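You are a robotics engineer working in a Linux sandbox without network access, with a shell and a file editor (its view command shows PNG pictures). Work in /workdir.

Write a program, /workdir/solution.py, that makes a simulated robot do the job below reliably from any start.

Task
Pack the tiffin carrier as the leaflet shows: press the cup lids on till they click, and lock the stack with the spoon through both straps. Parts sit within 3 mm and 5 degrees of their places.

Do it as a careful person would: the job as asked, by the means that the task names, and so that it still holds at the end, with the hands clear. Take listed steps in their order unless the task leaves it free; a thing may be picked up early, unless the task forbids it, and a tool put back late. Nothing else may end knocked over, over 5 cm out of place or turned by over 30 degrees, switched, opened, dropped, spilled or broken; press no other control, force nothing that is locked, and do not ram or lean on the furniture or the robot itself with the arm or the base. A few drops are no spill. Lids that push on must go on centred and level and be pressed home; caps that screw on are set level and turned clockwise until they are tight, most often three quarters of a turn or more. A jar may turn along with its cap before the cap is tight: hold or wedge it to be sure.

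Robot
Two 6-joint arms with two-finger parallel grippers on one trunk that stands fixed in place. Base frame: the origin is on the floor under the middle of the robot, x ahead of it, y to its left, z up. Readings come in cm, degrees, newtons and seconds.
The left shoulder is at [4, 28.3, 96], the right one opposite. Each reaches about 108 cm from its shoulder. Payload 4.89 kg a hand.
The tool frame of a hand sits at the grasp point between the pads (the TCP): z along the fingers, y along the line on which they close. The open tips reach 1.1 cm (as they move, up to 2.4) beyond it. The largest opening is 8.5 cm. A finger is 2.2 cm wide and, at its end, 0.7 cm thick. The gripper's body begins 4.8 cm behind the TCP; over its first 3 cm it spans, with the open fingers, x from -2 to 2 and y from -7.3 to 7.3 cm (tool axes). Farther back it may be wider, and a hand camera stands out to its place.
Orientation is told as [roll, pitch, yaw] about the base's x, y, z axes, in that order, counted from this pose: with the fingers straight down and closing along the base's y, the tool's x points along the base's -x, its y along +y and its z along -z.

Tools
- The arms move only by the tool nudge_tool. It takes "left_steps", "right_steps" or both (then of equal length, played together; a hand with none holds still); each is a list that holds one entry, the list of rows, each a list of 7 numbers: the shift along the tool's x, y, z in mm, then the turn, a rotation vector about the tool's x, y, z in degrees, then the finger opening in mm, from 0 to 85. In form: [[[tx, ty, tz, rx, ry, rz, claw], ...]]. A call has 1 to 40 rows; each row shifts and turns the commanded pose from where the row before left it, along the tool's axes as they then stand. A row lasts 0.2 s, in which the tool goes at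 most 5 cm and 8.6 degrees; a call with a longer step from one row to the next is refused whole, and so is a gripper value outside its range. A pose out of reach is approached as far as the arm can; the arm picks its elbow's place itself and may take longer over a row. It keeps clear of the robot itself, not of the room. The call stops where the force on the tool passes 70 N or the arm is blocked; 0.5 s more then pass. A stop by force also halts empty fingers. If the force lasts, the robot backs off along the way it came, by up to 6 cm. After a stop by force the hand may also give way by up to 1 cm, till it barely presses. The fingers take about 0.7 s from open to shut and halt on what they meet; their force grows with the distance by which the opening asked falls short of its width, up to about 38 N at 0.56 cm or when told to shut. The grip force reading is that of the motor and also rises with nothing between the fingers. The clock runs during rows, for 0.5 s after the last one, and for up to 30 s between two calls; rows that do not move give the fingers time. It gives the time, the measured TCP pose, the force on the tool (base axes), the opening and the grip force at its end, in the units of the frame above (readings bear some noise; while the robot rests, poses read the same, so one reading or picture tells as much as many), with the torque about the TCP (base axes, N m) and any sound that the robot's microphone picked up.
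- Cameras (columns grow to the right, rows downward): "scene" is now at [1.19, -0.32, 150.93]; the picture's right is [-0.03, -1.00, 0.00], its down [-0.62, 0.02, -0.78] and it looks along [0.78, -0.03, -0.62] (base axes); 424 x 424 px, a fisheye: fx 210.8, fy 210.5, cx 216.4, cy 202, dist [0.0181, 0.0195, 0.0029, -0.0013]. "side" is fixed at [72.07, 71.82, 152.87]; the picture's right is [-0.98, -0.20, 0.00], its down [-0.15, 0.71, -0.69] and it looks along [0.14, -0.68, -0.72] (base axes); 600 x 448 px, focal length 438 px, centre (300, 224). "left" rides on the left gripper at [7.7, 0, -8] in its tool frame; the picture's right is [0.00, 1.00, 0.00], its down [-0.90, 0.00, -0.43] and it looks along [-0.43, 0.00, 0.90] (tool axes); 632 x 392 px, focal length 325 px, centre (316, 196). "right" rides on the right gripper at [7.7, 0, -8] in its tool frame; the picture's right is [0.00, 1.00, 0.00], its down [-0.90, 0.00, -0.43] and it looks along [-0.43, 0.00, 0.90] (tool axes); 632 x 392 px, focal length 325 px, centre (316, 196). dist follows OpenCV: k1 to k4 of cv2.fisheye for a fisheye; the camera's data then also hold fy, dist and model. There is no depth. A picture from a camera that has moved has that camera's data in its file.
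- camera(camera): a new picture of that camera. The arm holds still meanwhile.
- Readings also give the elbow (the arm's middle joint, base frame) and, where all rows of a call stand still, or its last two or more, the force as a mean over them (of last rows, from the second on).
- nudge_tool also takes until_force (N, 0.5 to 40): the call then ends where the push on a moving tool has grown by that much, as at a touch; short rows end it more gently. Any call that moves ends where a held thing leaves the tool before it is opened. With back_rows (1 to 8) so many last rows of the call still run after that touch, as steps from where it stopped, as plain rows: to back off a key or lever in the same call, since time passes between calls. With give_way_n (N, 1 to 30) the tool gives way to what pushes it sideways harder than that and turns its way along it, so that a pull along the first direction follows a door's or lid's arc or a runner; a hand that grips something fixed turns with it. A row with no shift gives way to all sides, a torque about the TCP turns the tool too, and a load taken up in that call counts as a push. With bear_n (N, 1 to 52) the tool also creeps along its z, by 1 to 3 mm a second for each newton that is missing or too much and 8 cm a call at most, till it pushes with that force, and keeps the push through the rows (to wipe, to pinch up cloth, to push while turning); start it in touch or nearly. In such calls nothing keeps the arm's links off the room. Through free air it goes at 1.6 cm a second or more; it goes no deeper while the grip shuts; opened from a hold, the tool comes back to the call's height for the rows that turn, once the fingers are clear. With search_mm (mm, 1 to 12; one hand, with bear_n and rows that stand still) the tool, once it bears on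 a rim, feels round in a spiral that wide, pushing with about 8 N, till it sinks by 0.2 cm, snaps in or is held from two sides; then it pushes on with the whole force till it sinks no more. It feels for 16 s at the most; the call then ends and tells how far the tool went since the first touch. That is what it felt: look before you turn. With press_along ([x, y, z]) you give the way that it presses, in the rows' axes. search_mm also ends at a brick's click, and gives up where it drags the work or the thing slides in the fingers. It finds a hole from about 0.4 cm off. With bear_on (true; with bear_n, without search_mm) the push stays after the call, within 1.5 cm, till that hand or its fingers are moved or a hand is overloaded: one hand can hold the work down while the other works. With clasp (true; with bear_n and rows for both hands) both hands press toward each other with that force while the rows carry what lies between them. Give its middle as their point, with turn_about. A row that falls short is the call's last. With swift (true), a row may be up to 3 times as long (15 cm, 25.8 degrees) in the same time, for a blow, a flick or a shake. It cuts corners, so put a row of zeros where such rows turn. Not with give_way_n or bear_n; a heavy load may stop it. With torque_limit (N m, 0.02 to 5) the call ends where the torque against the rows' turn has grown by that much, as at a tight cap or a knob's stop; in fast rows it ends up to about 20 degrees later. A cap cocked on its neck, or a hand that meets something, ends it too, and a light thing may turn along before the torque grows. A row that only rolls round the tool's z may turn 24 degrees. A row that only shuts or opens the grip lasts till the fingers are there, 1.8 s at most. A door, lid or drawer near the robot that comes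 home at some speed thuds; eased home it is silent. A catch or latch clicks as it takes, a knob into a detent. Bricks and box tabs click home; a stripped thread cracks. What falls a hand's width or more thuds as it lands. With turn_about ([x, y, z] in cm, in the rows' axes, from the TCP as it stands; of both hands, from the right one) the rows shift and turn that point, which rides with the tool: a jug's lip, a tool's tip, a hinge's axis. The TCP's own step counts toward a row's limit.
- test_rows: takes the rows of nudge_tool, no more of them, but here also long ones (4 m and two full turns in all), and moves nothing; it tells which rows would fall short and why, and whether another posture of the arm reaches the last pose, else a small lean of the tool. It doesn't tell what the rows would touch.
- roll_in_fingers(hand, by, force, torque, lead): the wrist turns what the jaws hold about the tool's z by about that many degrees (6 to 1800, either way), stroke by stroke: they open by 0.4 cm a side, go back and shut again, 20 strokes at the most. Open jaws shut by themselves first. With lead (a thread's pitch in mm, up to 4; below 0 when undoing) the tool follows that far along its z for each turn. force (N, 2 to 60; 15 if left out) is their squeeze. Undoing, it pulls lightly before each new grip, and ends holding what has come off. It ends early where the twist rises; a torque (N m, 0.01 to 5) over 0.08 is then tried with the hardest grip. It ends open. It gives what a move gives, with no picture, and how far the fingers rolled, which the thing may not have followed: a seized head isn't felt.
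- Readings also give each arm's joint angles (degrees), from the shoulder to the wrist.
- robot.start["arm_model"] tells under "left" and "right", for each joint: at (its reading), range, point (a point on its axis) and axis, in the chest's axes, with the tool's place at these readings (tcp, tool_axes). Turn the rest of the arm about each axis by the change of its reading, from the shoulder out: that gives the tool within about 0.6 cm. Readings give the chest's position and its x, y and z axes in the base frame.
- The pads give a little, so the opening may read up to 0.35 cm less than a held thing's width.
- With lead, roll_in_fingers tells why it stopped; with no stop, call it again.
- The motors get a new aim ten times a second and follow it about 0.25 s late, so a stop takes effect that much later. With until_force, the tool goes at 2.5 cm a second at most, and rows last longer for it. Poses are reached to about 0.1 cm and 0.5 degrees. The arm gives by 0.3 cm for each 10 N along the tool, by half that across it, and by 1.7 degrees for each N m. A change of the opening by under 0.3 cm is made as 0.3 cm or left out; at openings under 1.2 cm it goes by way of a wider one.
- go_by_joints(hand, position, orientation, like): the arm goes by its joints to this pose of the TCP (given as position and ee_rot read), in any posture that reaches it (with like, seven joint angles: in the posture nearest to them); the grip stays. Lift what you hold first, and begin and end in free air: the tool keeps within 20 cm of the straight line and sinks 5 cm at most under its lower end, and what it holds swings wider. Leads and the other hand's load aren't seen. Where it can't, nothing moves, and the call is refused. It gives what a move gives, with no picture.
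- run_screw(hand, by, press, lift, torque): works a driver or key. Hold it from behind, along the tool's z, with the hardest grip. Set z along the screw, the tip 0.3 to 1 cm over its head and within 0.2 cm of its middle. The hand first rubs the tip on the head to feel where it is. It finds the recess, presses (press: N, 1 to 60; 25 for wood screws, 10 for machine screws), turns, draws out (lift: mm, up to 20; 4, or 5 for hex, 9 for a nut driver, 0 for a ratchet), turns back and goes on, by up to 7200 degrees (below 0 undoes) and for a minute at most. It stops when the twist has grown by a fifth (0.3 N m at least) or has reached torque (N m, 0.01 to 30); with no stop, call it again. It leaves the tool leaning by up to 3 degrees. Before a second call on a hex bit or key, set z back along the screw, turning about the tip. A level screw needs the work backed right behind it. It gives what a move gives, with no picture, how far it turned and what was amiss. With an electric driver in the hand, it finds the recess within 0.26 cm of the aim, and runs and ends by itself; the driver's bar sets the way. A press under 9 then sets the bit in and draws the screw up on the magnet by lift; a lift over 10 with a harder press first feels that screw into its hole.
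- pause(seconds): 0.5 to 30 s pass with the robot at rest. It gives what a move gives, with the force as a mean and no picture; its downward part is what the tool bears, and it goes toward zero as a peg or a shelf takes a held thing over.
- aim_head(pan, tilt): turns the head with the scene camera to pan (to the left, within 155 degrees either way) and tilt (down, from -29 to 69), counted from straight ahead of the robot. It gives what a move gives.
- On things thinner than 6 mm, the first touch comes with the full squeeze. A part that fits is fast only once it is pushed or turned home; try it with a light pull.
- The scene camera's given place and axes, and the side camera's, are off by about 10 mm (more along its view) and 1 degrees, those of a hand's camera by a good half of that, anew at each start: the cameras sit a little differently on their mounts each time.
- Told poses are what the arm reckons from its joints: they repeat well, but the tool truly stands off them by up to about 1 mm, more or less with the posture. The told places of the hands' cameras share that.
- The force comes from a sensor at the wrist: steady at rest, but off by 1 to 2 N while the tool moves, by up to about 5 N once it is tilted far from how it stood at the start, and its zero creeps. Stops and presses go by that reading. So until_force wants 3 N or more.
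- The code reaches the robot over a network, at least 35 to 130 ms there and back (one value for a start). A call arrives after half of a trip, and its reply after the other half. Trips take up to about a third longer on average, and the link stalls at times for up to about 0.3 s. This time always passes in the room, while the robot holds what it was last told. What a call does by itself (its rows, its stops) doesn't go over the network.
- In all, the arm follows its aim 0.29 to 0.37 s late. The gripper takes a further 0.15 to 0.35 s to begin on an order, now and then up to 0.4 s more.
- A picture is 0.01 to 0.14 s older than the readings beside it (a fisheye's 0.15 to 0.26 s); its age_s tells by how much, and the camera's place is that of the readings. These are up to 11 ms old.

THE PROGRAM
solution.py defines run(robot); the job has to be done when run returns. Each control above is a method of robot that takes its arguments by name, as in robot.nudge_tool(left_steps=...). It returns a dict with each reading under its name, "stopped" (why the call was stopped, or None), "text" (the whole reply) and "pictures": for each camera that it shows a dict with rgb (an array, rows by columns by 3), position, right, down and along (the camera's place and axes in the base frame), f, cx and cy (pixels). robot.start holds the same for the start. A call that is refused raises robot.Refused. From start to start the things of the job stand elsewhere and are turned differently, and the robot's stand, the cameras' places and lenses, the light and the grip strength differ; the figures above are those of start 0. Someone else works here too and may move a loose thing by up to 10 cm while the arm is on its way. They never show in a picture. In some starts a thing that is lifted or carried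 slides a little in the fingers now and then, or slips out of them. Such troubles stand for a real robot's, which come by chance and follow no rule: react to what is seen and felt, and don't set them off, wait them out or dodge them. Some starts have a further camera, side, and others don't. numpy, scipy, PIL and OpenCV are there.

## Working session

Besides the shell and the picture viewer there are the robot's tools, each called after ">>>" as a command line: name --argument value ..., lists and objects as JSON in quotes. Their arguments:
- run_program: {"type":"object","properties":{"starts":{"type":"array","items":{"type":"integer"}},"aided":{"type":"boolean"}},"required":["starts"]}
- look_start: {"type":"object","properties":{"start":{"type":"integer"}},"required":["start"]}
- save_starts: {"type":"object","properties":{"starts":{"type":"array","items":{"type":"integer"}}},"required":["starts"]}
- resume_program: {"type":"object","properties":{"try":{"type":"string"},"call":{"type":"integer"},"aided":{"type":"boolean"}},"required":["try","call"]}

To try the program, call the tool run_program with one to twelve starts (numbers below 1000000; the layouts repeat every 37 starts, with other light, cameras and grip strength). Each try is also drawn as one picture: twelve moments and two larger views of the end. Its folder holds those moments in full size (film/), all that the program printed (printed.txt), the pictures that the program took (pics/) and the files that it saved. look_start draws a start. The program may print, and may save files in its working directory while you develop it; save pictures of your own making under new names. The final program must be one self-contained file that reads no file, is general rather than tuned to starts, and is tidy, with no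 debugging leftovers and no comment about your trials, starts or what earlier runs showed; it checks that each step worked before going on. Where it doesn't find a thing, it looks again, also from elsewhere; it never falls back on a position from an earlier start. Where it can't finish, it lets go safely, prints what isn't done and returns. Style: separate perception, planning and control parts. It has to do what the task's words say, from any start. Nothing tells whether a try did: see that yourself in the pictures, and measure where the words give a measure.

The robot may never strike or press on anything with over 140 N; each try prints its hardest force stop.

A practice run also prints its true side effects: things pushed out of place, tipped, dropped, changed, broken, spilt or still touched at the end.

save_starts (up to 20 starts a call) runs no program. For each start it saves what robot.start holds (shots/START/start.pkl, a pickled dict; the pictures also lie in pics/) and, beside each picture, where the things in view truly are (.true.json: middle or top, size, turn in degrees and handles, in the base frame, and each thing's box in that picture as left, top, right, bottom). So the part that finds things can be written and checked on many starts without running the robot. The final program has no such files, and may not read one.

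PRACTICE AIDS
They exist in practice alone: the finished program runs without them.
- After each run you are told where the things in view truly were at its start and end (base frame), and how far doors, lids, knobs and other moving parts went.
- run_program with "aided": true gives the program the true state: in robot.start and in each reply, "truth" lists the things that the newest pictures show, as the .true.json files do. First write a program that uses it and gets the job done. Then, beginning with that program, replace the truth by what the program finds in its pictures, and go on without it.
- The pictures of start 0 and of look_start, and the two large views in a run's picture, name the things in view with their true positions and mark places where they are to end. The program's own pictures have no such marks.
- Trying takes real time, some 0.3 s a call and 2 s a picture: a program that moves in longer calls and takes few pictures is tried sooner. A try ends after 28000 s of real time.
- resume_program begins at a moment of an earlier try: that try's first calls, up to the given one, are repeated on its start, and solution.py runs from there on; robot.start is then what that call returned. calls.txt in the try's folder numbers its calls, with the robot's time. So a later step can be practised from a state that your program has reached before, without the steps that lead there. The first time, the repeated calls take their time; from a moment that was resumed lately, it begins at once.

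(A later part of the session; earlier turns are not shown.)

```bash
cd /workdir; cat src/p1_geometry.py src/p2_models.py
```

```text
"""Pack the tiffin carrier as its leaflet shows and lock it with the spoon.

The file has six parts: geometry, models of the things and of the robot, perception, planning,
control, and the job that ties them together. Lengths are in cm, angles in degrees, forces in
newtons. A pose is a 4 x 4 matrix.
"""
import contextlib
import functools
import itertools
from dataclasses import dataclass, field, replace

import cv2
import numpy as np
from scipy.spatial.transform import Rotation

# ======================================================================================
# Geometry
# ======================================================================================

X, Y, UP = np.eye(3)
FINGERS_DOWN = np.diag([-1.0, 1.0, -1.0])


def norm(v):
    return np.linalg.norm(v, axis=-1)


def unit(v):
    v = np.asarray(v, float)
    return v / (norm(v)[..., None] + 1e-12)


def heading(angle):
    """Level unit vector(s) at this angle from x."""
    a = np.radians(angle)
    return np.stack([np.cos(a), np.sin(a), np.zeros_like(a)], -1)


def bearing(v):
    return np.degrees(np.arctan2(v[1], v[0]))


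def wrapped(angle, period=360):
    return (angle + period / 2) % period - period / 2


def angle_between(a, b):
    return np.degrees(np.arccos(np.clip(unit(a) @ unit(b), -1, 1)))


def rotation(vector):
    return Rotation.from_rotvec(vector, degrees=True).as_matrix()


def rotation_vector(matrix):
    return Rotation.from_matrix(matrix).as_rotvec(degrees=True)


def pose(position=(0, 0, 0), axes=np.eye(3)):
    T = np.eye(4)
    T[:3, :3], T[:3, 3] = axes, position
    return T


def turned(axis, angle):
    return pose(axes=rotation(unit(axis) * angle))


def level_pose(position, yaw=0.0):
    return pose(position) @ turned(UP, yaw)


def inverse(T):
    return np.linalg.inv(T)


def shifted(T, offset):
    return pose(T[:3, 3] + offset, T[:3, :3])


def apply(T, points):
    return np.asarray(points, float) @ T[:3, :3].T + T[:3, 3]


def place_of(T):
    return T[:3, 3]


def yaw_of(T):
    return bearing(T[:3, 0])


def tilt_of(T):
    return angle_between(T[:3, 2], UP)


def aligned(T, axis):
    """T, turned about its origin by the least that brings its z onto the axis."""
    swing = unit(np.cross(T[:3, 2], axis)) * angle_between(T[:3, 2], axis)
    return pose(place_of(T), rotation(swing) @ T[:3, :3])


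def nudged(T, step):
    """T after a shift along and a turn about its own axes, given as six numbers."""
    return T @ pose(step[:3], rotation(step[3:]))


def step_of(T):
    return np.append(place_of(T), rotation_vector(T[:3, :3]))


def between(A, B, share):
    swing = rotation_vector(A[:3, :3].T @ B[:3, :3])
    position = (1 - share) * place_of(A) + share * place_of(B)
    return pose(position, A[:3, :3] @ rotation(share * swing))


def grid(*axes):
    return np.stack(np.meshgrid(*axes, indexing="ij"), -1)


# ======================================================================================
# Models: the parts and the robot
# ======================================================================================

TABLE_HEIGHT = 74.0
BOARD_SIZE, BOARD_THICKNESS, BOARD_SPACING = 31.0, 1.6, 61.0
BOWL, TIP = 8.55, -10.75  # along the spoon: the middle of its bowl, and the end of its stem
SKIN = 0.04  # solids are this much smaller when they hide things, so that their own edges show


@dataclass
class Ring:
    """A solid of revolution between two radii and two heights."""
    inner: float
    outer: float
    low: float
    high: float
    frame: np.ndarray = field(default_factory=pose)

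    def hides(self, eye, points):
        start = apply(inverse(self.frame), eye)
        ray = (points - eye) @ self.frame[:3, :3]
        ends = (np.array([[self.low + SKIN], [self.high - SKIN]]) - start[2]) / (ray[:, 2] + 1e-9)
        enter, leave = np.maximum(ends.min(0), 0), np.minimum(ends.max(0), 1)
        nearest = np.clip(-(ray[:, :2] @ start[:2]) / (norm(ray[:, :2]) ** 2 + 1e-9), enter, leave)
        radius = norm(start[:2] + np.array([nearest, enter, leave])[..., None] * ray[:, :2])
        outside_bore = radius[1:].max(0) > self.inner + SKIN
        return (enter < leave) & (radius[0] < self.outer - SKIN) & outside_bore

    def surface(self):
        rims = [(self.outer, z) for z in steps(self.low, self.high, 0.7)]
        rims += [(r, self.high) for r in steps(self.inner, self.outer, 0.7)[:-1]]
        circles = [r * heading(steps(0, 360, 25 / max(r, 0.3))) + z * UP for r, z in rims]
        return apply(self.frame, np.vstack(circles))

    def distance(self, points):
        local = apply(inverse(self.frame), points)
        radius, height = norm(local[:, :2]), local[:, 2]
        sideways = np.maximum(radius - self.outer, (self.inner or -np.inf) - radius)
        return signed_length(np.column_stack([sideways, np.maximum(self.low - height, height - self.high)]))


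@dataclass
class Box:
    low: tuple
    high: tuple
    frame: np.ndarray = field(default_factory=pose)

    def hides(self, eye, points):
        start = apply(inverse(self.frame), eye)
        ray = (points - eye) @ self.frame[:3, :3]
        ends = (np.add([[self.low], [self.high]], [[[SKIN]], [[-SKIN]]]) - start) / (ray + 1e-9)
        return np.maximum(ends.min(0).max(1), 0) < np.minimum(ends.max(0).min(1), 1)

    def surface(self):
        points = grid(*(steps(a, b, 0.7) for a, b in zip(self.low, self.high)))
        return apply(self.frame, points.reshape(-1, 3))

    def distance(self, points):
        local = apply(inverse(self.frame), points)
        return signed_length(np.maximum(self.low - local, local - self.high))


def signed_length(excess):
    """Distance from a box, given how far beyond its faces a point is; below 0 inside."""
    return norm(np.maximum(excess, 0)) + np.minimum(excess.max(-1), 0)


def steps(first, last, longest):
    return np.linspace(first, last, int(np.ceil(abs(last - first) / longest - 1e-9)) + 1)


# An edge is an array of samples: a point, the edge's direction there, and a radius. Where the
# radius isn't zero, the edge is the outline of a round body with the point on its axis.

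def edge(points, directions, radius=0.0):
    directions = np.broadcast_to(unit(directions), points.shape)
    return np.column_stack([points, directions, np.full(len(points), radius)])


def circle(radius, height, count=None):
    count = count or int(16 + 7 * radius)
    angles = np.arange(count) * 360 / count
    return edge(radius * heading(angles) + height * UP, heading(angles + 90))


def line(start, end, spacing=0.5, radius=0.0):
    start, run = np.array(start, float), np.subtract(end, start)
    count = max(1, round(norm(run) / spacing))
    return edge(start + np.outer((np.arange(count) + 0.5) / count, run), run, radius)


def polyline(corners, spacing=0.5):
    return np.vstack([line(a, b, spacing) for a, b in zip(corners, corners[1:])])


def rectangle(x0, x1, y0, y1, z, spacing=0.5):
    return polyline([(x0, y0, z), (x1, y0, z), (x1, y1, z), (x0, y1, z), (x0, y0, z)], spacing)


def outline(start, end, radius, spacing=0.5):
    return np.vstack([line(start, end, spacing, radius), line(end, start, spacing, radius)])


def bead(radius, height, thickness):
    """Both outlines of a rolled rim."""
    core = circle(radius, height)
    return np.vstack([edge(core[:, :3], sign * core[:, 3:6], thickness) for sign in (-1, 1)])


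def moved(T, samples):
    return np.column_stack([apply(T, samples[:, :3]), samples[:, 3:6] @ T[:3, :3].T, samples[:, 6]])


class Shape:
    """A kind of part. Its origin lies under its middle, level with its foot."""

    def __init__(self, name, edges, solids, period=0, leans=(), hangs=(), rests=(0, BOARD_THICKNESS),
                 patch=None, food=False, doubts=(), least_score=0.35, kind=None):
        self.name, self.edges, self.solids = name, np.vstack(edges), solids
        self.kind = kind or self  # the upright shape, if this is one that has fallen over
        self.period = period  # turn about z after which it looks the same; 0 if it is round
        self.leans = leans  # tilts at which it rests when it hangs over a board's edge
        self.hangs = hangs  # tilts about its x at which it rests in a tin when it is caught on the rim
        self.rests = rests  # heights over the table at which it may lie level
        self.patch, self.food = patch, food  # a circle on its top, and whether that shows food or steel
        self.doubts = doubts  # moves that hardly change how it looks from afar
        self.least_score = least_score  # that a find must have to be believed
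        self.surface = np.vstack([solid.surface() for solid in solids])
        self.height = self.surface[:, 2].max()
        self.radius = norm(self.surface[:, :2]).max()
        self.size = np.hypot(self.radius, self.height / 2)


def tin_shape(name, height, floor):
    """An open tin with a rounded rim; floor is the radius and height of what is seen inside it."""
    edges = [bead(5.96, height - 0.14, 0.15), circle(*floor), circle(6.08, 0.5),
             outline(0.5 * UP, (height - 0.3) * UP, 6.08)]
    return Shape(name, edges, [Ring(5.8, 6.1, 0.5, height - 0.14), Ring(5.9, 6.02, 0.5, height),
                                Ring(0, 5.8, 0, floor[1])],
                 leans=[15], patch=circle(3, floor[1]), food=floor[1] > 1, least_score=0.45)


def cup_shape():
    edges = [circle(2.35, 3), circle(2.04, 3), circle(2.35, 0), outline(0 * UP, 3 * UP, 2.35)]
    return Shape("cup", edges, [Ring(2.04, 2.35, 0, 3), Ring(0, 2.04, 0, 1.8)], leans=[25, 38],
                 patch=circle(0.8, 1.9), food=True, least_score=0.42)


def lid_shape():
    edges = [circle(2.46, 0.7), circle(0.48, 2.2, 12),
             outline(1.0 * UP, 2.0 * UP, 0.7, 0.3), circle(0.7, 1.95, 12)]
    solids = [Ring(0, 1.9, 0, 0.5), Ring(0, 2.45, 0.5, 0.72), Ring(0, 0.7, 0.72, 1.97),
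              Ring(0, 0.5, 1.9, 2.2)]
    return Shape("lid", edges, solids, leans=[25, 38, 51], patch=circle(1.7, 0.75), least_score=0.39)


def divider_shape():
    edges, solids = [circle(0.6, 3.6, 12), outline(2 * UP, 3.6 * UP, 0.63, 0.4)], [Ring(0, 0.63, 0, 3.6)]
    for angle, y in itertools.product((90, 210, 330), (-0.12, 0.12)):
        side = polyline([(0.7, y, 2), (5.65, y, 2), (5.65, y, 0), (0.7, y, 0)])
        edges.append(moved(turned(UP, angle), side))
    solids += [Box((0, -0.12, 0), (5.65, 0.12, 2), turned(UP, angle)) for angle in (90, 210, 330)]
    return Shape("divider", edges, solids, period=120, leans=[20], hangs=[-50, -40, 40, 50], least_score=0.4)


def dumpling_shape(name, middle, **options):
    """A ball with its middle at this height."""
    edges = [edge(np.tile(middle * UP, (40, 1)), heading(np.arange(40) * 9.0), 2.0)]
    solids = [Ring(0, radius, middle - half, middle + half) for radius, half in ((0.7, 1.8), (1.5, 1.15), (1.85, 0.5))]
    return Shape(name, edges, solids, patch=circle(0.7, middle + 1.8), food=True, **options)


def frame_shape():
    edges = [circle(6.27, 0.95), circle(5.82, 0.95), circle(6.25, 0)]
    solids = [Ring(0, 6.25, 0, 0.4), Ring(5.82, 6.25, 0, 0.95)]
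    for sign in (-1, 1):
        for x in (6.25 * sign, 6.55 * sign):
            edges.append(polyline([(x, -1, 1), (x, -1, 17.9), (x, -0.55, 18.5), (x, 0.55, 18.5),
                                   (x, 1, 17.9), (x, 1, 1)], 0.7))
        solids.append(Box((6.4 * sign - 0.15, -1, 0), (6.4 * sign + 0.15, 1, 18.5)))
    return Shape("frame", edges, solids, period=180, rests=[0],
                 doubts=[turned(UP, angle) for angle in range(0, 180, 4)], least_score=0.42)


def handle_shape():
    along_x = pose([0, 0, 4.7]) @ turned(Y, 90)
    edges = [rectangle(-7.4, 7.4, -1.7, 1.7, 0.3), outline((-3, 0, 4.7), (3, 0, 4.7), 0.8),
             *(rectangle(x - 0.22, x + 0.22, -1.15, 1.15, 0.3) for x in (-6.4, 6.4))]
    solids = [Box((-7.4, -1.7, 0), (7.4, 1.7, 0.3)), Ring(0, 0.8, -3, 3, along_x)]
    return Shape("handle", edges, solids, period=180, rests=(0, 1.6, 2.4), least_score=0.5)


def spoon_shape(name, least_score):
    angles = np.linspace(-150, 150, 24)
    rims = [edge(heading(angles) * half_axes + [BOWL, 0, 0.3], heading(angles + 90) * half_axes)
            for half_axes in ([2.2, 1.6, 0], [2.085, 1.485, 0])]
    stem = polyline([(6.4, -0.5, 0.3), (-9.55, -0.5, 0.3), (TIP, -0.15, 0.3), (TIP, 0.15, 0.3),
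                     (-9.55, 0.5, 0.3), (6.4, 0.5, 0.3)])
    solids = [Box((TIP, -0.5, 0), (6.4, 0.5, 0.3)), Ring(0, 1.6, 0, 0.3, pose(BOWL * X))]
    return Shape(name, [stem, *rims], solids, period=360, rests=(0.3, 1.9, 2.8), least_score=least_score,
                 doubts=[level_pose(shift * X, yaw) for shift in steps(-6, 6, 0.5) for yaw in (0, 180)])


def board_shape(depth, width):
    x, y = depth / 2, width / 2
    board = Shape("board", [rectangle(-x, x, -y, y, BOARD_THICKNESS, 1.0)],
                  [Box((-x, -y, 1.5), (x, y, BOARD_THICKNESS))], period=180, rests=[0], least_score=0.25)
    board.surface = np.vstack([rectangle(-x, x, -y, y, z, 0.7)[:, :3] for z in (0, BOARD_THICKNESS)])
    return board


def leaflet_shape():
    """A wall just in front of the leaflet, which leans back from behind the boards."""
    lean = turned(Y, 28)
    leaflet = Shape("leaflet", [np.zeros((0, 7))], [Box((0, -30, 0), (0.3, 30, 33), lean)])
    leaflet.surface = apply(lean, grid([0.0], steps(-30, 30, 1.5), steps(0, 33, 1.5)).reshape(-1, 3))
    return leaflet


def joined(name, base, top, seat, **options):
    """The shape of base with top fixed to it at the pose seat."""
    solids = [replace(solid, frame=seat @ solid.frame) for solid in top.solids]
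    return Shape(name, [base.edges, moved(seat, top.edges)], [*base.solids, *solids], **options)


def resting(shape, T):
    """T, shifted so that the shape stands centred on the origin with its lowest point there."""
    points = apply(T, shape.surface)
    low, high = points.min(0), points.max(0)
    return shifted(T, -np.append((low + high)[:2] / 2, low[2]))


def fallen(name, kind, tilt, edges, yaw=0, least_score=0.45, **options):
    """The shape of a part that has tipped over about y by this angle, and then shows these edges."""
    T = resting(kind, turned(Y, tilt) @ turned(UP, yaw))
    solids = [replace(solid, frame=T @ solid.frame) for solid in kind.solids]
    return Shape(name, [moved(T, np.vstack(edges))], solids, kind=kind, least_score=least_score, **options)


FRAME, CUP, LID, DIVIDER = frame_shape(), cup_shape(), lid_shape(), divider_shape()
DUMPLING, HANDLE = dumpling_shape("dumpling", 1.8), handle_shape()
SPOON, THREADED_SPOON = spoon_shape("spoon", 0.58), spoon_shape("threaded spoon", 0.45)
DEEP_TIN = tin_shape("deep tin", 6.0, (5.7, 0.45))
BREAD_TIN = tin_shape("flatbread tin", 3.6, (5.56, 1.1))
COVER = tin_shape("cover", 2.0, (5.7, 0.45))
LID_SEAT = pose(2.55 * UP)
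CLOSED_CUP = joined("closed cup", CUP, LID, LID_SEAT)
CUP_EDGES = [circle(2.35, 3), circle(2.04, 3), circle(2.04, 1.8), circle(2.35, 0.2), circle(2.15, 0),
             outline(0.2 * UP, 3 * UP, 2.35)]
LYING_CUP = fallen("lying cup", CUP, 90, CUP_EDGES, period=360)
UPTURNED_CUP = fallen("upturned cup", CUP, 180, CUP_EDGES, leans=[25], patch=circle(0.8, 3.1))
UPTURNED_LID = fallen("upturned lid", LID, 180, [circle(2.46, 0.5), circle(1.8, 0)], leans=[20, 37, 55],
                      patch=circle(1.0, 2.3), least_score=0.53)
HANDLE_EDGES = [*(polyline([(-7.4, -1.7, z), (-7.4, 1.7, z), (7.4, 1.7, z), (7.4, -1.7, z)]) for z in (-0.05, 0.42)),
                *(outline((4.55 * x, 1.32 * y, 0.5), (4.07 * x, 1.16 * y, 4.0), 0.18)
                  for x in (-1, 1) for y in (-1, 1)), outline((-3, 0, 4.7), (3, 0, 4.7), 0.75)]
LYING_HANDLE = fallen("lying handle", HANDLE, 94, HANDLE_EDGES, yaw=90, period=360)
FALLEN = [LYING_CUP, UPTURNED_CUP, UPTURNED_LID, LYING_HANDLE]
# A dumpling that has rolled rests at one of these tilts, which only shows in its outline from close by:
# that lies this far from its middle, at each 15 degrees from its flat bottom to its top.
ROLLED = {tilt: dumpling_shape("rolled dumpling", 1.95, kind=DUMPLING) for tilt in (38, 74, 104, 141)}
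DUMPLING_PROFILE = [1.9, 2.05, 2.1, 2.11, 2.09, 2.04, 2.0, 1.98, 2.0, 2.0, 1.99, 1.95, 1.9]
BOARDS, LEAFLET = (board_shape(32.4, 30), board_shape(30, 30)), leaflet_shape()


@dataclass(eq=False)
class Part:
    shape: Shape
    pose: np.ndarray
    score: float = 0.0  # how well the pictures bore this pose out, from 0 to 1
    redness: float = 0.0  # of a cup's relish
    examined: bool = False  # whether a dumpling has been seen from close by

    @property
    def place(self):
        return place_of(self.pose)

    @property
    def middle(self):
        return apply(self.pose, self.shape.height / 2 * UP)

    @property
    def surface(self):
        return apply(self.pose, self.shape.surface)

    def hides(self, eye, points):
        back = inverse(self.pose)
        eye, points = apply(back, eye), apply(back, points)
        return np.any([solid.hides(eye, points) for solid in self.shape.solids], axis=0)


# The robot. MOUNT is the pose of a hand's camera in the tool frame.

ARM_BASE = {"left": np.array([6.0, 42.0, 96.0]), "right": np.array([6.0, -42.0, 96.0])}
MOUNT = pose([7.7, 0, -8]) @ turned(Y, -25.486) @ turned(UP, 90)
WIDE_OPEN = 8.5
SHORTEST_REACH, LONGEST_REACH, WIDEST_ROLL, WRIST_RADIUS = 24.0, 79.3, 168, 7.0


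def fingertip(width):
    """How far the fingertips reach beyond the TCP at this opening."""
    return np.sqrt(5.75 ** 2 - (width / 2 - 0.57) ** 2) - 3.3


def finger_boxes(width):
    """Boxes round the finger on the +y side: half its size in x, then its span in y and z."""
    inner, tip, share = width / 2, fingertip(width), width / WIDE_OPEN
    knee_y, knee_z = 6.3 + share, -6.35 - 2.4 * share
    boxes = [(half, inner, inner + thickness, tip - far, tip - near) for half, thickness, near, far in (
        (1.1, 0.73, 0, 3.8), (0.7, 1.28, 0.65, 4.6), (1.25, 1.05, 3.82, 5.8), (1.25, 1.33, 4.1, 5.8),
        (1.2, 2.85, 4.4, 5.8), (1.2, 3.1, 4.7, 5.8))]
    boxes += [(1.6, 0, max(inner + 0.9, 1.6), -8.5, tip - 5.7), (1.95, 0, max(inner, 2.0), -8.5, -5.2)]
    for k in range(3):
        boxes.append((1.25 + 0.05 * k, 0, np.interp(k + 1, (0, 3), (inner + 3.1, knee_y)),
                      knee_z - 1.2, np.interp(k, (0, 3), (tip - 4.9, knee_z + 0.9))))
    return [((-x, y0, z0), (x, y1, z1)) for x, y0, y1, z0, z1 in boxes]


@functools.cache
def hand_boxes(width):
    """Low and high corners of boxes round the +y half of the hand, with its camera and wrist."""
    body = [((-3, 0, -10), (3, 3.8, -5.2)), ((-3.8, 0, -22), (3.8, 2.2, -9)),
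            ((-2.2, 0, -22), (2.2, 3.8, -9)), ((-3.1, 0, -22), (3.1, 3.1, -9)),
            ((6.6, 0, -12), (9.5, 1.5, -8.8)), ((3, 0, -13.2), (7, 1, -10.5)),
            ((-5.5, 0, -12.5), (-3, 1.65, -8.6))]
    return np.moveaxis(np.array(finger_boxes(width) + body, float), 1, 0)


@functools.cache
def hand_corners(width):
    half = np.vstack([grid(*zip(low, high)).reshape(-1, 3) for low, high in zip(*hand_boxes(width))])
    return np.vstack([half, half * [1, -1, 1]])


@dataclass
class Posture:
    reach: float  # from the shoulder to the forearm's end
    roll: float  # of the last joint
    swing: float  # of the first joint
    wrist: np.ndarray  # middles of balls that enclose the wrist and the forearm's end

    @property
    def strain(self):
        """By how much the arm is beyond its limits; below zero while it is within them."""
        return max(SHORTEST_REACH - self.reach, self.reach - LONGEST_REACH, abs(self.roll) - WIDEST_ROLL)


def posture(side, tool):
    """How the arm stands, elbow up, with its tool at this pose."""
    offset = 13.4 if side == "right" else -13.4
    wrist = place_of(tool) - 24.2 * tool[:3, 2]
    outward = wrist - ARM_BASE[side]
    swing = bearing(outward) - np.degrees(np.arcsin(np.clip(offset / norm(outward[:2]), -1, 1)))
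    across = heading(swing + 90)
    link = unit(np.cross(tool[:3, 2], across))
    forearm_end = wrist - 10 * link - offset * across
    roll = np.degrees(np.arctan2(tool[:3, 1] @ link, -tool[:3, 0] @ link))
    balls = np.array([wrist, wrist - 10 * link, forearm_end])
    return Posture(norm(forearm_end - ARM_BASE[side]), roll, swing, balls)


def pad_edges(width):
    """The edges of the pads that the hand's camera sees, and a step to the bright side of each."""
    face, tip = width / 2, fingertip(width)
    near, far, root = face + 0.15, face + 0.68, tip - 3.79
    edges = [(line((1.1, near, root), (1.1, near, tip - 0.5), 0.2), Y),
             (line((1.1, far, root), (1.1, far, tip - 1.3), 0.2), -Y),
             (line((1.1, near + 0.1, root), (1.1, far - 0.1, root), 0.04), UP),
             (line((-1.1, face, root), (-1.1, face, tip - 0.5), 0.2), -X),
             (line((-0.6, face, tip), (0.6, face, tip), 0.08), UP)]
    samples = np.vstack([samples for samples, _ in edges])
    brighter = np.vstack([np.tile(0.1 * way, (len(samples), 1)) for samples, way in edges])
    mirror = np.diag([1.0, -1.0, 1.0, 1.0])
    return np.vstack([samples, moved(mirror, samples)]), np.vstack([brighter, apply(mirror, brighter)])
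```

```bash
cd /workdir; cat src/p3_perception.py; dev/resume.sh "073_start152:497" stop9 dropd
```

```text
# ======================================================================================
# Perception
# ======================================================================================

def told_pose(picture):
    axes = np.array([picture[key] for key in ("right", "down", "along")]).T
    return pose(picture["position"], Rotation.from_matrix(axes).as_matrix())


class Lens:
    """Where a hand's camera sits on the hand."""

    def __init__(self):
        self.told_mount, self.count = MOUNT, 0  # as the robot tells it, averaged over the pictures
        self.correction = np.eye(4)  # from MOUNT to where it truly is

    def note(self, picture, tool):
        self.count += 1
        self.told_mount = between(self.told_mount, inverse(tool) @ told_pose(picture), 1 / self.count)


class View:
    """A picture of a hand's camera, with its edges."""

    def __init__(self, picture, lens, width):
        self.told, self.lens, self.width = told_pose(picture), lens, width
        self.held = None  # the part between the fingers, which hides what is behind it
        self.rgb = np.float32(picture["rgb"])
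        self.focal = picture["f"]
        self.centre = np.array([picture["cx"], picture["cy"]]) - 0.5
        self.gradient = gradient_tensor(self.rgb)
        self.mask_fingers()

    @property
    def tool(self):
        return self.told @ inverse(self.lens.told_mount)

    @property
    def camera(self):
        return self.tool @ MOUNT @ self.lens.correction

    def cast(self):
        """The colour that grey has in this picture, as the fingers show it."""
        fingers = self.rgb[cv2.dilate(self.free, np.ones((25, 25), np.uint8)) == 0] + 4
        return np.median(fingers / fingers[:, 1:2], axis=0)

    def pixels(self, local):
        return self.centre + self.focal * local[..., :2] / np.maximum(local[..., 2:], 0.5)

    def project(self, points):
        return self.pixels(apply(inverse(self.camera), points))

    def mask_fingers(self):
        free = np.ones(self.rgb.shape[:2], np.uint8)
        for (low, high), sign in itertools.product(finger_boxes(self.width), (-1, 1)):
            corners = np.maximum(grid(*zip(low, high)).reshape(-1, 3), [-9, self.width / 2, -9]) * [1, sign, 1]
            hull = cv2.convexHull(np.int32(self.project(apply(self.tool, corners))))
            cv2.fillConvexPoly(free, hull, 0)
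        self.free = cv2.erode(free, np.ones((7, 7), np.uint8), borderValue=0)

    def shows(self, points, blockers=()):
        """Which of the points are in the picture, with nothing in front of them."""
        local = apply(inverse(self.camera), points)
        seen = (local[:, 2] > 2) & (sample(self.free, self.pixels(local)[None], cv2.INTER_NEAREST)[0] > 0)
        eye = place_of(self.camera)
        sight = unit(points.mean(0) - eye)
        spread = norm(points - points.mean(0)).max()
        for part in blockers:
            if norm(np.cross(part.middle - eye, sight)) < part.shape.size + spread:
                seen &= ~part.hides(eye, points)
        return seen


def sample(image, pixels, interpolation=cv2.INTER_LINEAR):
    return cv2.remap(image, np.float32(pixels), None, interpolation)


def gradient_tensor(rgb):
    """Squared colour gradient (xx, xy, yy), scaled so that 1 is a faint but real edge."""
    smooth = cv2.GaussianBlur(np.sqrt(rgb + 10), (0, 0), 0.8)
    gx, gy = (cv2.Scharr(smooth, cv2.CV_32F, *order) / 32 for order in ((1, 0), (0, 1)))
    tensor = np.stack([(gx * gx).sum(2), (gx * gy).sum(2), (gy * gy).sum(2)], -1)
    grain = np.median(tensor[::3, ::3, 0] + tensor[::3, ::3, 2])
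    return tensor / np.float32(6 * grain + (0.008 * smooth.mean()) ** 2)


def edge_points(samples, eye):
    """Where the samples of an edge are when they are seen from the eye."""
    points, directions, radii = samples[:, :3], samples[:, 3:6], samples[:, 6:]
    towards = eye - points
    towards = towards - directions * (towards * directions).sum(1, keepdims=True)
    sine = np.minimum(radii / (norm(towards)[:, None] + 1e-9), 0.99)
    towards = unit(towards)
    return points + radii * (sine * towards + np.sqrt(1 - sine ** 2) * np.cross(directions, towards))


@dataclass
class Matches:
    """Edge samples, each with the edge in the picture that lies nearest to it."""
    points: np.ndarray
    slopes: np.ndarray  # pixels across the edge for each cm that the point moves
    offsets: np.ndarray  # pixels to the picture's edge
    weights: np.ndarray
    quality: np.ndarray

    def jacobian(self, T):
        """How the offsets shrink with a shift along and a turn about the axes of T."""
        slopes = self.slopes @ T[:3, :3]
        return np.hstack([slopes, np.radians(np.cross(apply(inverse(T), self.points), slopes))])


def match_edges(view, samples, slack):
    """Search across each sample, about as far as slack (cm), for an edge that runs its way."""
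    camera = view.camera
    points = edge_points(samples, place_of(camera))
    local = apply(inverse(camera), points)
    scale = view.focal / np.maximum(local[:, 2], 2)
    normals = unit(np.cross(local, samples[:, 3:6] @ camera[:3, :3])[:, :2])
    spread = np.maximum(slack * scale, 1.0)[:, None]
    reach = int(min(2.5 * spread.max(), 45)) + 2
    across = np.arange(-reach, reach + 1.0)
    tensor = sample(view.gradient, view.pixels(local)[:, None] + across[:, None] * normals[:, None])
    nx, ny = normals[:, :1], normals[:, 1:]
    energy = nx * nx * tensor[..., 0] + 2 * nx * ny * tensor[..., 1] + ny * ny * tensor[..., 2]
    strength = np.sqrt(np.maximum(energy, 0))
    before, here, after = strength[:, :-2], strength[:, 1:-1], strength[:, 2:]
    parallel = np.clip(4 * (energy / (tensor[..., 0] + tensor[..., 2] + 1e-6))[:, 1:-1] - 2.8, 0, 1)
    evidence = (here >= before) * (here > after) * parallel * here ** 2 / (here ** 2 + 1)
    offsets = across[1:-1] + np.clip((after - before) / (4 * here - 2 * before - 2 * after + 1e-6), -1, 1)
    weights = evidence * np.exp(-0.5 * (offsets / spread) ** 2)
    offsets = (weights * offsets).sum(1) / (weights.sum(1) + 1e-9)
    quality = weights.max(1)
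    depthwise = -(normals * local[:, :2]).sum(1) / np.maximum(local[:, 2], 2)
    slopes = scale[:, None] * np.column_stack([normals, depthwise]) @ camera[:3, :3].T
    return Matches(points, slopes, offsets, quality / (4 * spread[:, 0] ** 2), quality)


def visible_samples(part, view, others=()):
    """Which samples of a part's edges the view shows."""
    samples = moved(part.pose, part.shape.edges)
    eye = place_of(view.camera)
    points = edge_points(samples, eye)
    end_on = norm(np.cross(unit(points - eye), samples[:, 3:6])) < 0.25
    return view.shows(points, [part, *others, *filter(None, [view.held])]) & ~end_on


def leeway(shape, across=2.0, height=2.0, tilt=20.0, yaw=20.0):
    """How far a fit may stray from its first guess, along and about the part's own axes."""
    roll = 0.01 if shape in (THREADED_SPOON, LYING_CUP) else tilt
    return np.array([across, across, height, roll, tilt, yaw if shape.period else 0.01])


def fit(part, views, freedom, others=(), slack=0.4, pivot=np.eye(4)):
    """The part at the pose near its present one that best suits the edges in the views.

    The freedom counts along and about the axes of pivot, a pose in the part's own frame.
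    """
    part = replace(part)
    guess, stiffness = part.pose @ pivot, np.diag(np.asarray(freedom, float) ** -2)
    schedule = np.geomspace(slack, 0.06, 4 + int(2 * np.log2(slack / 0.06)))
    for round_, spread in enumerate(schedule):
        if round_ in (0, len(schedule) // 2):
            seen = [(view, visible_samples(part, view, others)) for view in views]
            seen = [(view, chosen) for view, chosen in seen if chosen.sum() >= 8]
        samples, here = moved(part.pose, part.shape.edges), part.pose @ pivot
        matches = [match_edges(view, samples[chosen], spread) for view, chosen in seen]
        normal, pull = stiffness.copy(), stiffness @ step_of(inverse(here) @ guess)
        for match in matches:
            J = match.jacobian(here)
            weighted = J.T * match.weights * max(1.0, spread / 0.1) ** 2
            normal += weighted @ J
            pull += weighted @ match.offsets
        part.pose = nudged(here, np.linalg.solve(normal, pull)) @ inverse(pivot)
    count = sum(len(match.quality) for match in matches)
    part.score = sum(match.quality.sum() for match in matches) / (count + 10)
    return part


def distance_between(a, b):
    """The farthest that a point of one pose of a part is from the same point of another."""
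    return norm(a.surface - b.surface).max()


def settled(part, heights):
    """The part laid level at one of these heights, if it lies nearly so; else None."""
    levels = [replace(part, pose=shifted(aligned(part.pose, UP), (z - part.place[2]) * UP)) for z in heights]
    tolerance = 0.8 if part.shape.kind is DUMPLING else 0.45  # its soft outline tells its height less well
    return next((level for level in levels if distance_between(level, part) < tolerance), None)


def seen_in_hand(held, view):
    """The held part as the view shows it. It may have swung between the pads, or slid down."""
    pads = pose((fingertip(view.width) - 0.5) * UP)

    def tried(freedom, swing=0.0, slide=0.0):
        in_tool = pads @ pose(slide * UP) @ turned(Y, swing) @ inverse(pads) @ held.pose
        return fit(replace(held, pose=view.tool @ in_tool), [view], freedom,
                   slack=0.3, pivot=inverse(in_tool) @ pads)

    def loosely(swing, slide):
        return tried([0.4, 0.1, 0.6 if slide else 0.001, 2.0, 5.0, 3.0], swing, slide)

    unmoved = replace(held, pose=view.tool @ held.pose)
    if held.shape.kind is DUMPLING:  # too round to be measured from one side; the score tells whether it is there
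        return replace(unmoved, score=max(loosely(0, slide).score for slide in (0, 0.5)))
    slim = held.shape is SPOON  # so that a small swing or slide can't be told from none
    slides = (0,) if slim else (0, 0.5, 1.0)
    steady = tried([0.3, 0.1, 0.001, 0.01, 0.01, 3.0])
    slid = max((loosely(0, slide) for slide in slides), key=lambda part: part.score)
    if slid.score < 0.45:
        others = [loosely(swing, slide) for slide in slides for swing in range(-30, 31, 6)]
        slid = max([slid, *others], key=lambda part: part.score + 0.1 * (part is slid))
    if distance_between(slid, steady) > (1.1 if slim else 0.3) and slid.score > max(steady.score + 0.08, 0.4):
        return slid
    return steady if steady.score > 0.3 else unmoved


def roll_of(dumpling, views):
    """The tilt that best explains a dumpling's outline in the views, and the bearing toward which it leans."""
    rolls = [(0, 0), *itertools.product(ROLLED, range(0, 360, 5))]
    bottoms = np.array([apply(turned(UP, way) @ turned(Y, tilt), -UP) for tilt, way in rolls])
    errors = np.zeros(len(rolls))
    for view in views:
        match = match_edges(view, moved(dumpling.pose, dumpling.shape.edges), 0.1)
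        outward, weights = unit(match.points - dumpling.middle), np.sqrt(match.quality)[:, None]
        seen = 2.0 + match.offsets / (match.slopes * outward).sum(1)
        latitudes = np.degrees(np.arccos(np.clip(outward @ bottoms.T, -1, 1)))
        misses = weights * (seen[:, None] - np.interp(latitudes, steps(0, 180, 15), DUMPLING_PROFILE))
        shifts = np.linalg.lstsq(weights * outward, misses, rcond=None)[0]
        errors += np.minimum(abs(misses - weights * outward @ shifts), 0.06).sum(0)
    errors[0] *= 0.9  # in doubt it stands upright
    return rolls[errors.argmin()]


def pad_matches(view, slack):
    return match_edges(view, moved(view.tool, pad_edges(view.width)[0]), slack)


def calibrate_by_pads(views):
    """Find the camera's place on the hand from the pads, which stand still in all its views."""
    brightness = np.mean([np.log(view.rgb.sum(2) + 10) for view in views], axis=0)
    samples, brighter = (array[::3] for array in pad_edges(views[0].width))
    sides = [apply(inverse(MOUNT), samples[:, :3] + sign * brighter) for sign in (1, -1)]
    shifts = grid(*[steps(-2.0, 2.0, 0.08)] * 2, steps(-4.0, 4.0, 0.1)).reshape(-1, 3)
    contrast = []
    for some in np.array_split(shifts, 16):
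        light, dark = (sample(brightness, views[0].pixels(side - some[:, None])) for side in sides)
        contrast.append((np.clip(light - dark, -0.4, 0.4) * (np.minimum(light, dark) > 0)).mean(1))
    views[0].lens.correction = pose(shifts[np.concatenate(contrast).argmax()])
    calibrate(views, [], slack=0.12)


def calibrate_by_board(views, board):
    """Swing the lens round the pads till the views agree best on the edges in the board's plane."""
    def agreement(correction):
        lens.correction = correction
        seen = np.array([sample(image, view.project(cells)) for image, view in zip(edges, views)])
        return (seen.sum(0) ** 2 - (seen ** 2).sum(0)).mean()

    lens, cells = views[0].lens, apply(board.pose, grid(*[steps(-19, 19, 0.35)] * 2, [BOARD_THICKNESS])[:, :, 0])
    strengths = [view.free * np.minimum(view.gradient[..., 0] + view.gradient[..., 2], 6) for view in views]
    edges = [cv2.GaussianBlur(image, (0, 0), 1.5) - cv2.GaussianBlur(image, (0, 0), 6) for image in strengths]
    pads = pose(apply(inverse(MOUNT @ lens.correction), np.zeros(3)))
    swings = grid(*[steps(-2.4, 2.4, 0.3)] * 2, [0]).reshape(-1, 3)
    lens.correction = max([lens.correction @ pads @ pose(axes=rotation(swing)) @ inverse(pads) for swing in swings],
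                          key=agreement)


def calibrate(views, parts, slack=0.5):
    """Adjust the lens of the views till they agree on the pads and on the parts."""
    lens = views[0].lens
    stiffness = np.diag(np.repeat([1.0, 0.7 if parts else 0.01], 3) ** -2)
    for spread in np.geomspace(slack, 0.06, 9):
        parts = [fit(part, views, leeway(part.shape), slack=spread) for part in parts]
        normal, pull = stiffness.copy(), stiffness @ step_of(lens.correction)
        for view in views:
            match = pad_matches(view, min(spread, 0.1))
            J = match.jacobian(view.camera)
            weighted = J.T * match.quality / (2 * len(views))
            normal += weighted @ J
            pull += weighted @ match.offsets
        for part in parts:
            joint, joint_pull = np.diag([*np.zeros(6), *leeway(part.shape) ** -2]), np.zeros(12)
            for view in views:
                chosen = visible_samples(part, view)
                if chosen.sum() >= 8:
                    match = match_edges(view, moved(part.pose, part.shape.edges[chosen]), spread)
                    J = np.hstack([match.jacobian(view.camera), match.jacobian(part.pose)])
                    joint += J.T * match.weights @ J
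                    joint_pull += J.T * match.weights @ match.offsets
            coupling = joint[:6, 6:] @ np.linalg.inv(joint[6:, 6:])
            normal += joint[:6, :6] - coupling @ joint[6:, :6]
            pull += joint_pull[:6] - coupling @ joint_pull[6:]
        lens.correction = nudged(lens.correction, -np.linalg.solve(normal, pull))
        for view in views:
            view.mask_fingers()


class EdgeVolume:
    """The edges of several views, traced back into a block of space over the table."""

    CELL = 0.3

    def __init__(self, views, centre, half_size, height):
        self.count = int(half_size / self.CELL)
        self.origin = centre @ pose([-self.count * self.CELL, -self.count * self.CELL, 0])
        side, levels = 2 * self.count + 1, int(height / self.CELL) + 2
        total = np.zeros((levels, side, side, 7), np.float32)
        for view in views:
            forms = self.edge_forms(view, 0.25 * view.focal / norm(place_of(view.camera) - place_of(centre)))
            to_camera = inverse(view.camera) @ self.origin
            pinhole = np.array([[view.focal, 0, view.centre[0]], [0, view.focal, view.centre[1]], [0, 0, 1]])
            for level in range(levels):
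                cells = np.column_stack([to_camera[:3, 1] * self.CELL, to_camera[:3, 0] * self.CELL,
                                         apply(to_camera, level * self.CELL * UP)])
                total[level] += cv2.warpPerspective(forms, pinhole @ cells, (side, side),
                                                    flags=cv2.INTER_NEAREST | cv2.WARP_INVERSE_MAP)
        forms = total[..., :6] / np.maximum(total[..., 6:], min(3, len(views)))
        self.forms = np.ascontiguousarray(np.moveaxis(forms, -1, 1))

    def edge_forms(self, view, blur):
        """For each pixel, a quadratic form that is high for a direction along the edge seen there."""
        xx, xy, yy = np.moveaxis(view.gradient, -1, 0)
        energy, angle = np.hypot(xx - yy, 2 * xy), np.arctan2(2 * xy, xx - yy) / 2
        size = 100 * np.sqrt(np.minimum(energy, 9e4))
        thin = cv2.Canny(np.int16(size * np.cos(angle)), np.int16(size * np.sin(angle)), 40, 40, L2gradient=True)
        v, u = np.nonzero(thin * view.free)
        rays = np.column_stack([(np.column_stack([u, v]) - view.centre) / view.focal, np.ones(len(u))])
        across = unit(np.cross(rays, heading(np.degrees(angle[v, u]) + 90)))
        along = unit(np.cross(across, rays))
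        axes = view.camera[:3, :3].T @ self.origin[:3, :3]
        strength = 2.5 * blur * energy[v, u] / (energy[v, u] + 1)
        forms = np.zeros((*thin.shape, 7), np.float32)
        forms[v, u, :6] = strength[:, None] * (self.products(along @ axes) - self.products(across @ axes))
        forms = cv2.GaussianBlur(forms, (0, 0), blur)
        forms[..., 6] = view.free
        return forms

    @staticmethod
    def products(v):
        return v[:, [0, 1, 2, 0, 0, 1]] * v[:, [0, 1, 2, 1, 2, 2]] * [1, 1, 1, 2 ** 0.5, 2 ** 0.5, 2 ** 0.5]

    def sweep(self, shape, stance):
        """How well the shape's top edges match at each cell, if it stands like this over the cell.

        A round shape has to match in all directions, so that straight edges don't pass for it.
        """
        samples, eye = moved(stance, shape.edges), 1000 * UP
        points = edge_points(samples, eye)
        cells = np.round(points / self.CELL).astype(int)
        usable = ~Part(shape, stance).hides(eye, points) & (abs(samples[:, 5]) < 0.8)
        chosen = np.nonzero(usable & (cells[:, 2] >= 0) & (cells[:, 2] < len(self.forms)))[0]
        chosen = chosen[::len(chosen) // 40 + 1]
        ways = np.degrees(np.arctan2(samples[chosen, 4], samples[chosen, 3])) % 180
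        groups = [chosen] if shape.period else [chosen[ways // 60 == k] for k in range(3)]
        return np.min([self.mean_form(cells[group], samples[group, 3:6]) for group in groups if len(group)], axis=0)

    def mean_form(self, offsets, directions):
        """For each cell of the floor, how well edges at these offsets from it run in these directions."""
        side = 2 * self.count + 1
        score = np.zeros((side, side), np.float32)
        for (i, j, level), factors in zip(offsets, self.products(directions)):
            target = score[max(0, -i):side - max(0, i), max(0, -j):side - max(0, j)]
            for form, factor in zip(self.forms[level], np.float32(factors)):
                if abs(factor) > 0.1:
                    target += factor * form[max(0, i):side + min(0, i), max(0, j):side + min(0, j)]
        return score / len(offsets)

    def guesses(self, shape, stances, count, known):
        """The most likely poses of the shape, each at a different spot and none on a known part."""
        scores = np.array([self.sweep(shape, stance) for stance in stances])
        best, found = scores.max(0), []
        for part in known:
            plan = apply(inverse(self.origin) @ part.pose, part.shape.surface)[:, 1::-1] / self.CELL
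            cv2.fillConvexPoly(best, cv2.convexHull(np.int32(plan)), -1.0)
        for _ in range(count):
            i, j = np.unravel_index(best.argmax(), best.shape)
            T = shifted(stances[scores[:, i, j].argmax()], self.CELL * np.array([i, j, 0]))
            for doubt in (np.eye(4), *shape.doubts):
                cv2.circle(best, np.int32(place_of(T @ doubt)[1::-1] / self.CELL + 0.5), int(1.2 / self.CELL), -1.0, -1)
            found.append(self.origin @ T)
        return found


def stances_of(shape):
    """The ways in which the shape may lie level, hang over a board's edge, and be caught on a tin's rim."""
    def grounded(T):
        return shifted(T, -apply(T, shape.surface)[:, 2].min() * UP)

    yaws = np.arange(0, shape.period, 50 / shape.radius) if shape.period else [0]
    return ([level_pose(height * UP, yaw) for height in shape.rests for yaw in yaws],
            [grounded(turned(heading(way), lean) @ turned(UP, yaw))
             for lean in shape.leans for way in range(0, 360, 45) for yaw in yaws],
            [grounded(turned(UP, yaw) @ turned(X, tilt)) for tilt in shape.hangs for yaw in range(0, 360, 9)])


def overlap(a, b):
    """The share of the smaller part's plan that the other part covers."""
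    plans = [set(map(tuple, np.round(part.surface[:, :2]))) for part in (a, b)]
    return len(plans[0] & plans[1]) / min(map(len, plans))


def patch_colour(part, views):
    """The colour of the part's top, or None if no view shows it."""
    points = apply(part.pose, part.shape.patch[:, :3])
    colours = np.vstack([(sample(view.rgb, view.project(points)[None])[0, view.shows(points, [part])] + 4) / view.cast
                         for view in views])
    return np.median(colours, axis=0) if len(colours) else None


def looks_right(part, views):
    """Food must be coloured and steel must be grey."""
    if part.shape.patch is None:
        return True
    colour = patch_colour(part, views)
    if colour is None:
        return False
    return (np.log(colour.max() / colour.min()) > 0.36) == part.shape.food


def refined(shape, guess, views, known):
    """The part that a rough guess leads to."""
    def support(T):
        return sum(match_edges(view, moved(T, shape.edges), 0.3).quality.sum() for view in views)

    part = Part(shape, guess)
    if shape.doubts:
        part = fit(part, views, leeway(shape, tilt=0.01), known, slack=0.5)
        part.pose = max((part.pose @ doubt for doubt in shape.doubts), key=support)
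    ways_round = [part.pose @ turned(UP, yaw) for yaw in ((0, 180) if shape is LYING_CUP else (0,))]
    return max((fit(Part(shape, T), views, leeway(shape), known, slack=0.5) for T in ways_round),
               key=lambda part: part.score)


def could_rest(part, floor, props, tolerance):
    """Whether the part stands on the floor or a board, and has one of the props to lean on if it leans."""
    lowest, tilt = part.surface[:, 2].min() - floor, tilt_of(part.pose)
    propped = any(norm(prop.surface - part.middle).min() < part.shape.size + 3 for prop in props)
    steepest = max([0, *part.shape.leans, *part.shape.hangs]) * propped + 20
    return min(abs(lowest - np.array([0, *part.shape.rests]))) < tolerance and tilt < steepest


def find_parts(wanted, views, centre, half_size, known=(), props=(), tolerance=0.5, height=9, in_tin=False):
    """Look for the wanted shapes within half_size of centre, a pose on the table top.

    The plain cases are taken first. What is missing then is sought in the space that is left,
    also fallen over, or leaning on a known part or one of the props.
    """
    volume = EdgeVolume(views, centre, half_size, height)
    found, missing = [], list(wanted)
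    for thorough in (False, True):
        candidates = []
        for shape in [*dict.fromkeys(missing), *(shape for shape in FALLEN if thorough and shape.kind in missing)]:
            count = missing.count(shape) + (7 if thorough else 3)
            least = shape.least_score if thorough else max(shape.least_score, 0.55)
            for stances in filter(None, stances_of(shape)[:1 + thorough * (1 + in_tin)]):
                for guess in volume.guesses(shape, stances, count, [*known, *found]):
                    part = refined(shape, guess, views, [*known, *found])
                    stable = could_rest(part, place_of(centre)[2], [*props, *known, *found], tolerance)
                    if part.score > least and stable and looks_right(part, views):
                        candidates.append(part)
        for part in sorted(candidates, key=lambda part: (part.shape is DUMPLING, -part.score)):
            if part.shape.kind in missing and all(overlap(part, other) < 0.3 for other in [*known, *found]):
                found.append(part)
                missing.remove(part.shape.kind)
    for cup in (part for part in found if part.shape is CUP):
        red, green, _ = patch_colour(cup, views)
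        cup.redness = np.log(red / green)
    return found


def colours_at(picture, points):
    """What any camera's picture shows at these points, and whether they are in the picture."""
    local = apply(inverse(told_pose(picture)), points)
    if "dist" in picture:
        radius = norm(local[..., :2]) + 1e-9
        angle = np.arctan2(radius, local[..., 2])
        scale = angle * np.polyval([*picture["dist"][::-1], 1], angle ** 2) / radius
    else:
        scale = 1 / np.maximum(local[..., 2], 1e-3)
    focal = np.array([picture["f"], picture.get("fy", picture["f"])])
    pixels = focal * scale[..., None] * local[..., :2] + [picture["cx"] - 0.5, picture["cy"] - 0.5]
    inside = (pixels >= 0) & (pixels < np.array(picture["rgb"].shape[1::-1]) - 1)
    return sample(np.float32(picture["rgb"]), pixels), inside.all(-1) & (local[..., 2] > 0)


def warmth_at(pictures, points):
    """From -1 for blue to 1 for the colour of wood."""
    total, count = 0.0, 0.0
    for picture in pictures:
        rgb, seen = colours_at(picture, points)
        total += seen * np.clip(2 * np.log((rgb[..., 0] + 8) / (rgb[..., 2] + 8)), -1, 1)
        count += seen
    return np.float32(total / np.maximum(count, 1))


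def best_match(pictures, poses, span, pattern):
    """The score and the pose, within span of one of the poses, at which a warmth pattern fits best."""
    spans = [np.arange(-span - size // 2, span + size // 2 + 1) for size in pattern.shape]
    cells, results = grid(*spans, [0])[:, :, 0], []
    for T in poses:
        scores = cv2.matchTemplate(warmth_at(pictures, apply(T, cells)), np.float32(pattern), cv2.TM_CCORR)
        i, j = np.unravel_index(scores.argmax(), scores.shape)
        results.append((scores.max() / abs(pattern).sum(), T @ pose([i - span, j - span, 0])))
    return max(results, key=lambda result: result[0])


def find_boards(pictures):
    """The two wooden boards, right one first, as parts with a score."""
    x, y = np.moveaxis(abs(grid(np.arange(-19, 20), np.arange(-54, 55))), -1, 0)
    pair = np.where(np.maximum(x, abs(y - BOARD_SPACING / 2)) <= BOARD_SIZE / 2, 1.0, -1.0)
    single = np.where(np.maximum(x, y) <= BOARD_SIZE / 2, 0.6, -1.0)[:, 35:-35]
    ahead = pose([80, 0, TABLE_HEIGHT + BOARD_THICKNESS])
    _, middle = best_match(pictures, [turned(UP, yaw) @ ahead for yaw in range(-90, 91, 3)], 45, pair)
    boards = []
    for shape, offset in zip(BOARDS, (-BOARD_SPACING / 2, BOARD_SPACING / 2)):
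        poses = [middle @ level_pose(offset * Y, yaw) for yaw in range(-12, 13)]
        score, top = best_match(pictures, poses, 7, single)
        boards.append(Part(shape, shifted(top, -BOARD_THICKNESS * UP), score))
    return boards
```

>>> resume_program --try "073_start152" --call 497 --aided true

```text
start 152: the program ran to its end; ended at 1813 s after 418 calls; force stops 0; side effects: none; picture: runs/074_start152/film.png
truly, at the start (base frame, cm): tiffin frame middle [88.1, -3.3, 83.2], turned -159.0 degrees; deep tiffin tin middle [64.6, 11.1, 78.6], turned 64.0 degrees; tiffin cover middle [67.0, 39.9, 76.4], turned -11.0 degrees; flatbread tin middle [89.7, 35.5, 77.4], turned -143.0 degrees; relish cup middle [66.0, -21.5, 77.1], turned 90.0 degrees; tiffin divider middle [73.1, -47.9, 77.4], turned -140.0 degrees; fried dumpling middle [88.8, -47.6, 77.4], turned -110.0 degrees; relish cup middle [66.0, -29.3, 77.1], turned 90.0 degrees; deep tiffin tin middle [86.8, 15.4, 78.6], turned 88.0 degrees; fried dumpling middle [80.9, -27.8, 77.4], turned 130.0 degrees; tiffin handle middle [87.5, -26.5, 79.1], turned -90.0 degrees; relish cup middle [66.0, -37.1, 77.1], turned 90.0 degrees; fried dumpling middle [87.2, -40.6, 77.4], turned 117.0 degrees; locking spoon middle [93.3, -29.9, 76.7], turned -90.0 degrees; relish cup lid middle [80.9, -17.1, 76.0], turned -9.0 degrees; relish cup lid middle [73.7, -29.3, 76.7], turned 90.0 degrees
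truly, at the end (base frame, cm): tiffin frame middle [70.3, -6.0, 83.2], turned -90.0 degrees; deep tiffin tin middle [70.3, -6.0, 77.4], turned 2.0 degrees; tiffin cover middle [67.0, 39.9, 76.4], turned -11.0 degrees; flatbread tin middle [89.7, 35.5, 77.4], turned -143.0 degrees; relish cup middle [73.4, -6.1, 76.4], turned 65.0 degrees; tiffin divider middle [71.7, -6.0, 82.2], turned -90.0 degrees; fried dumpling middle [67.1, -5.9, 82.2], turned -60.0 degrees; relish cup middle [68.8, -3.3, 76.4], turned 10.0 degrees; deep tiffin tin middle [70.4, -6.0, 82.9], turned 63.0 degrees; fried dumpling middle [72.1, -8.9, 82.2], turned 75.0 degrees; tiffin handle middle [87.5, -26.5, 79.1], turned -90.0 degrees; relish cup middle [68.8, -8.8, 76.4], turned 160.0 degrees; fried dumpling middle [72.1, -3.1, 82.2], turned -151.0 degrees; locking spoon middle [93.3, -29.9, 76.7], turned -90.0 degrees; relish cup lid middle [68.8, -8.8, 78.6], turned 147.0 degrees; relish cup lid middle [73.4, -6.1, 78.6], turned 125.0 degrees
Setback: the dumpling slipped out of the fingers.
Setback: the dumpling had dropped into the carrier.
Setback: the dumpling slipped out of the fingers.
Setback: the dumpling had dropped into the carrier.
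Stopped: dev stop. Not done: flatbread tin, cover, handle, spoon
```

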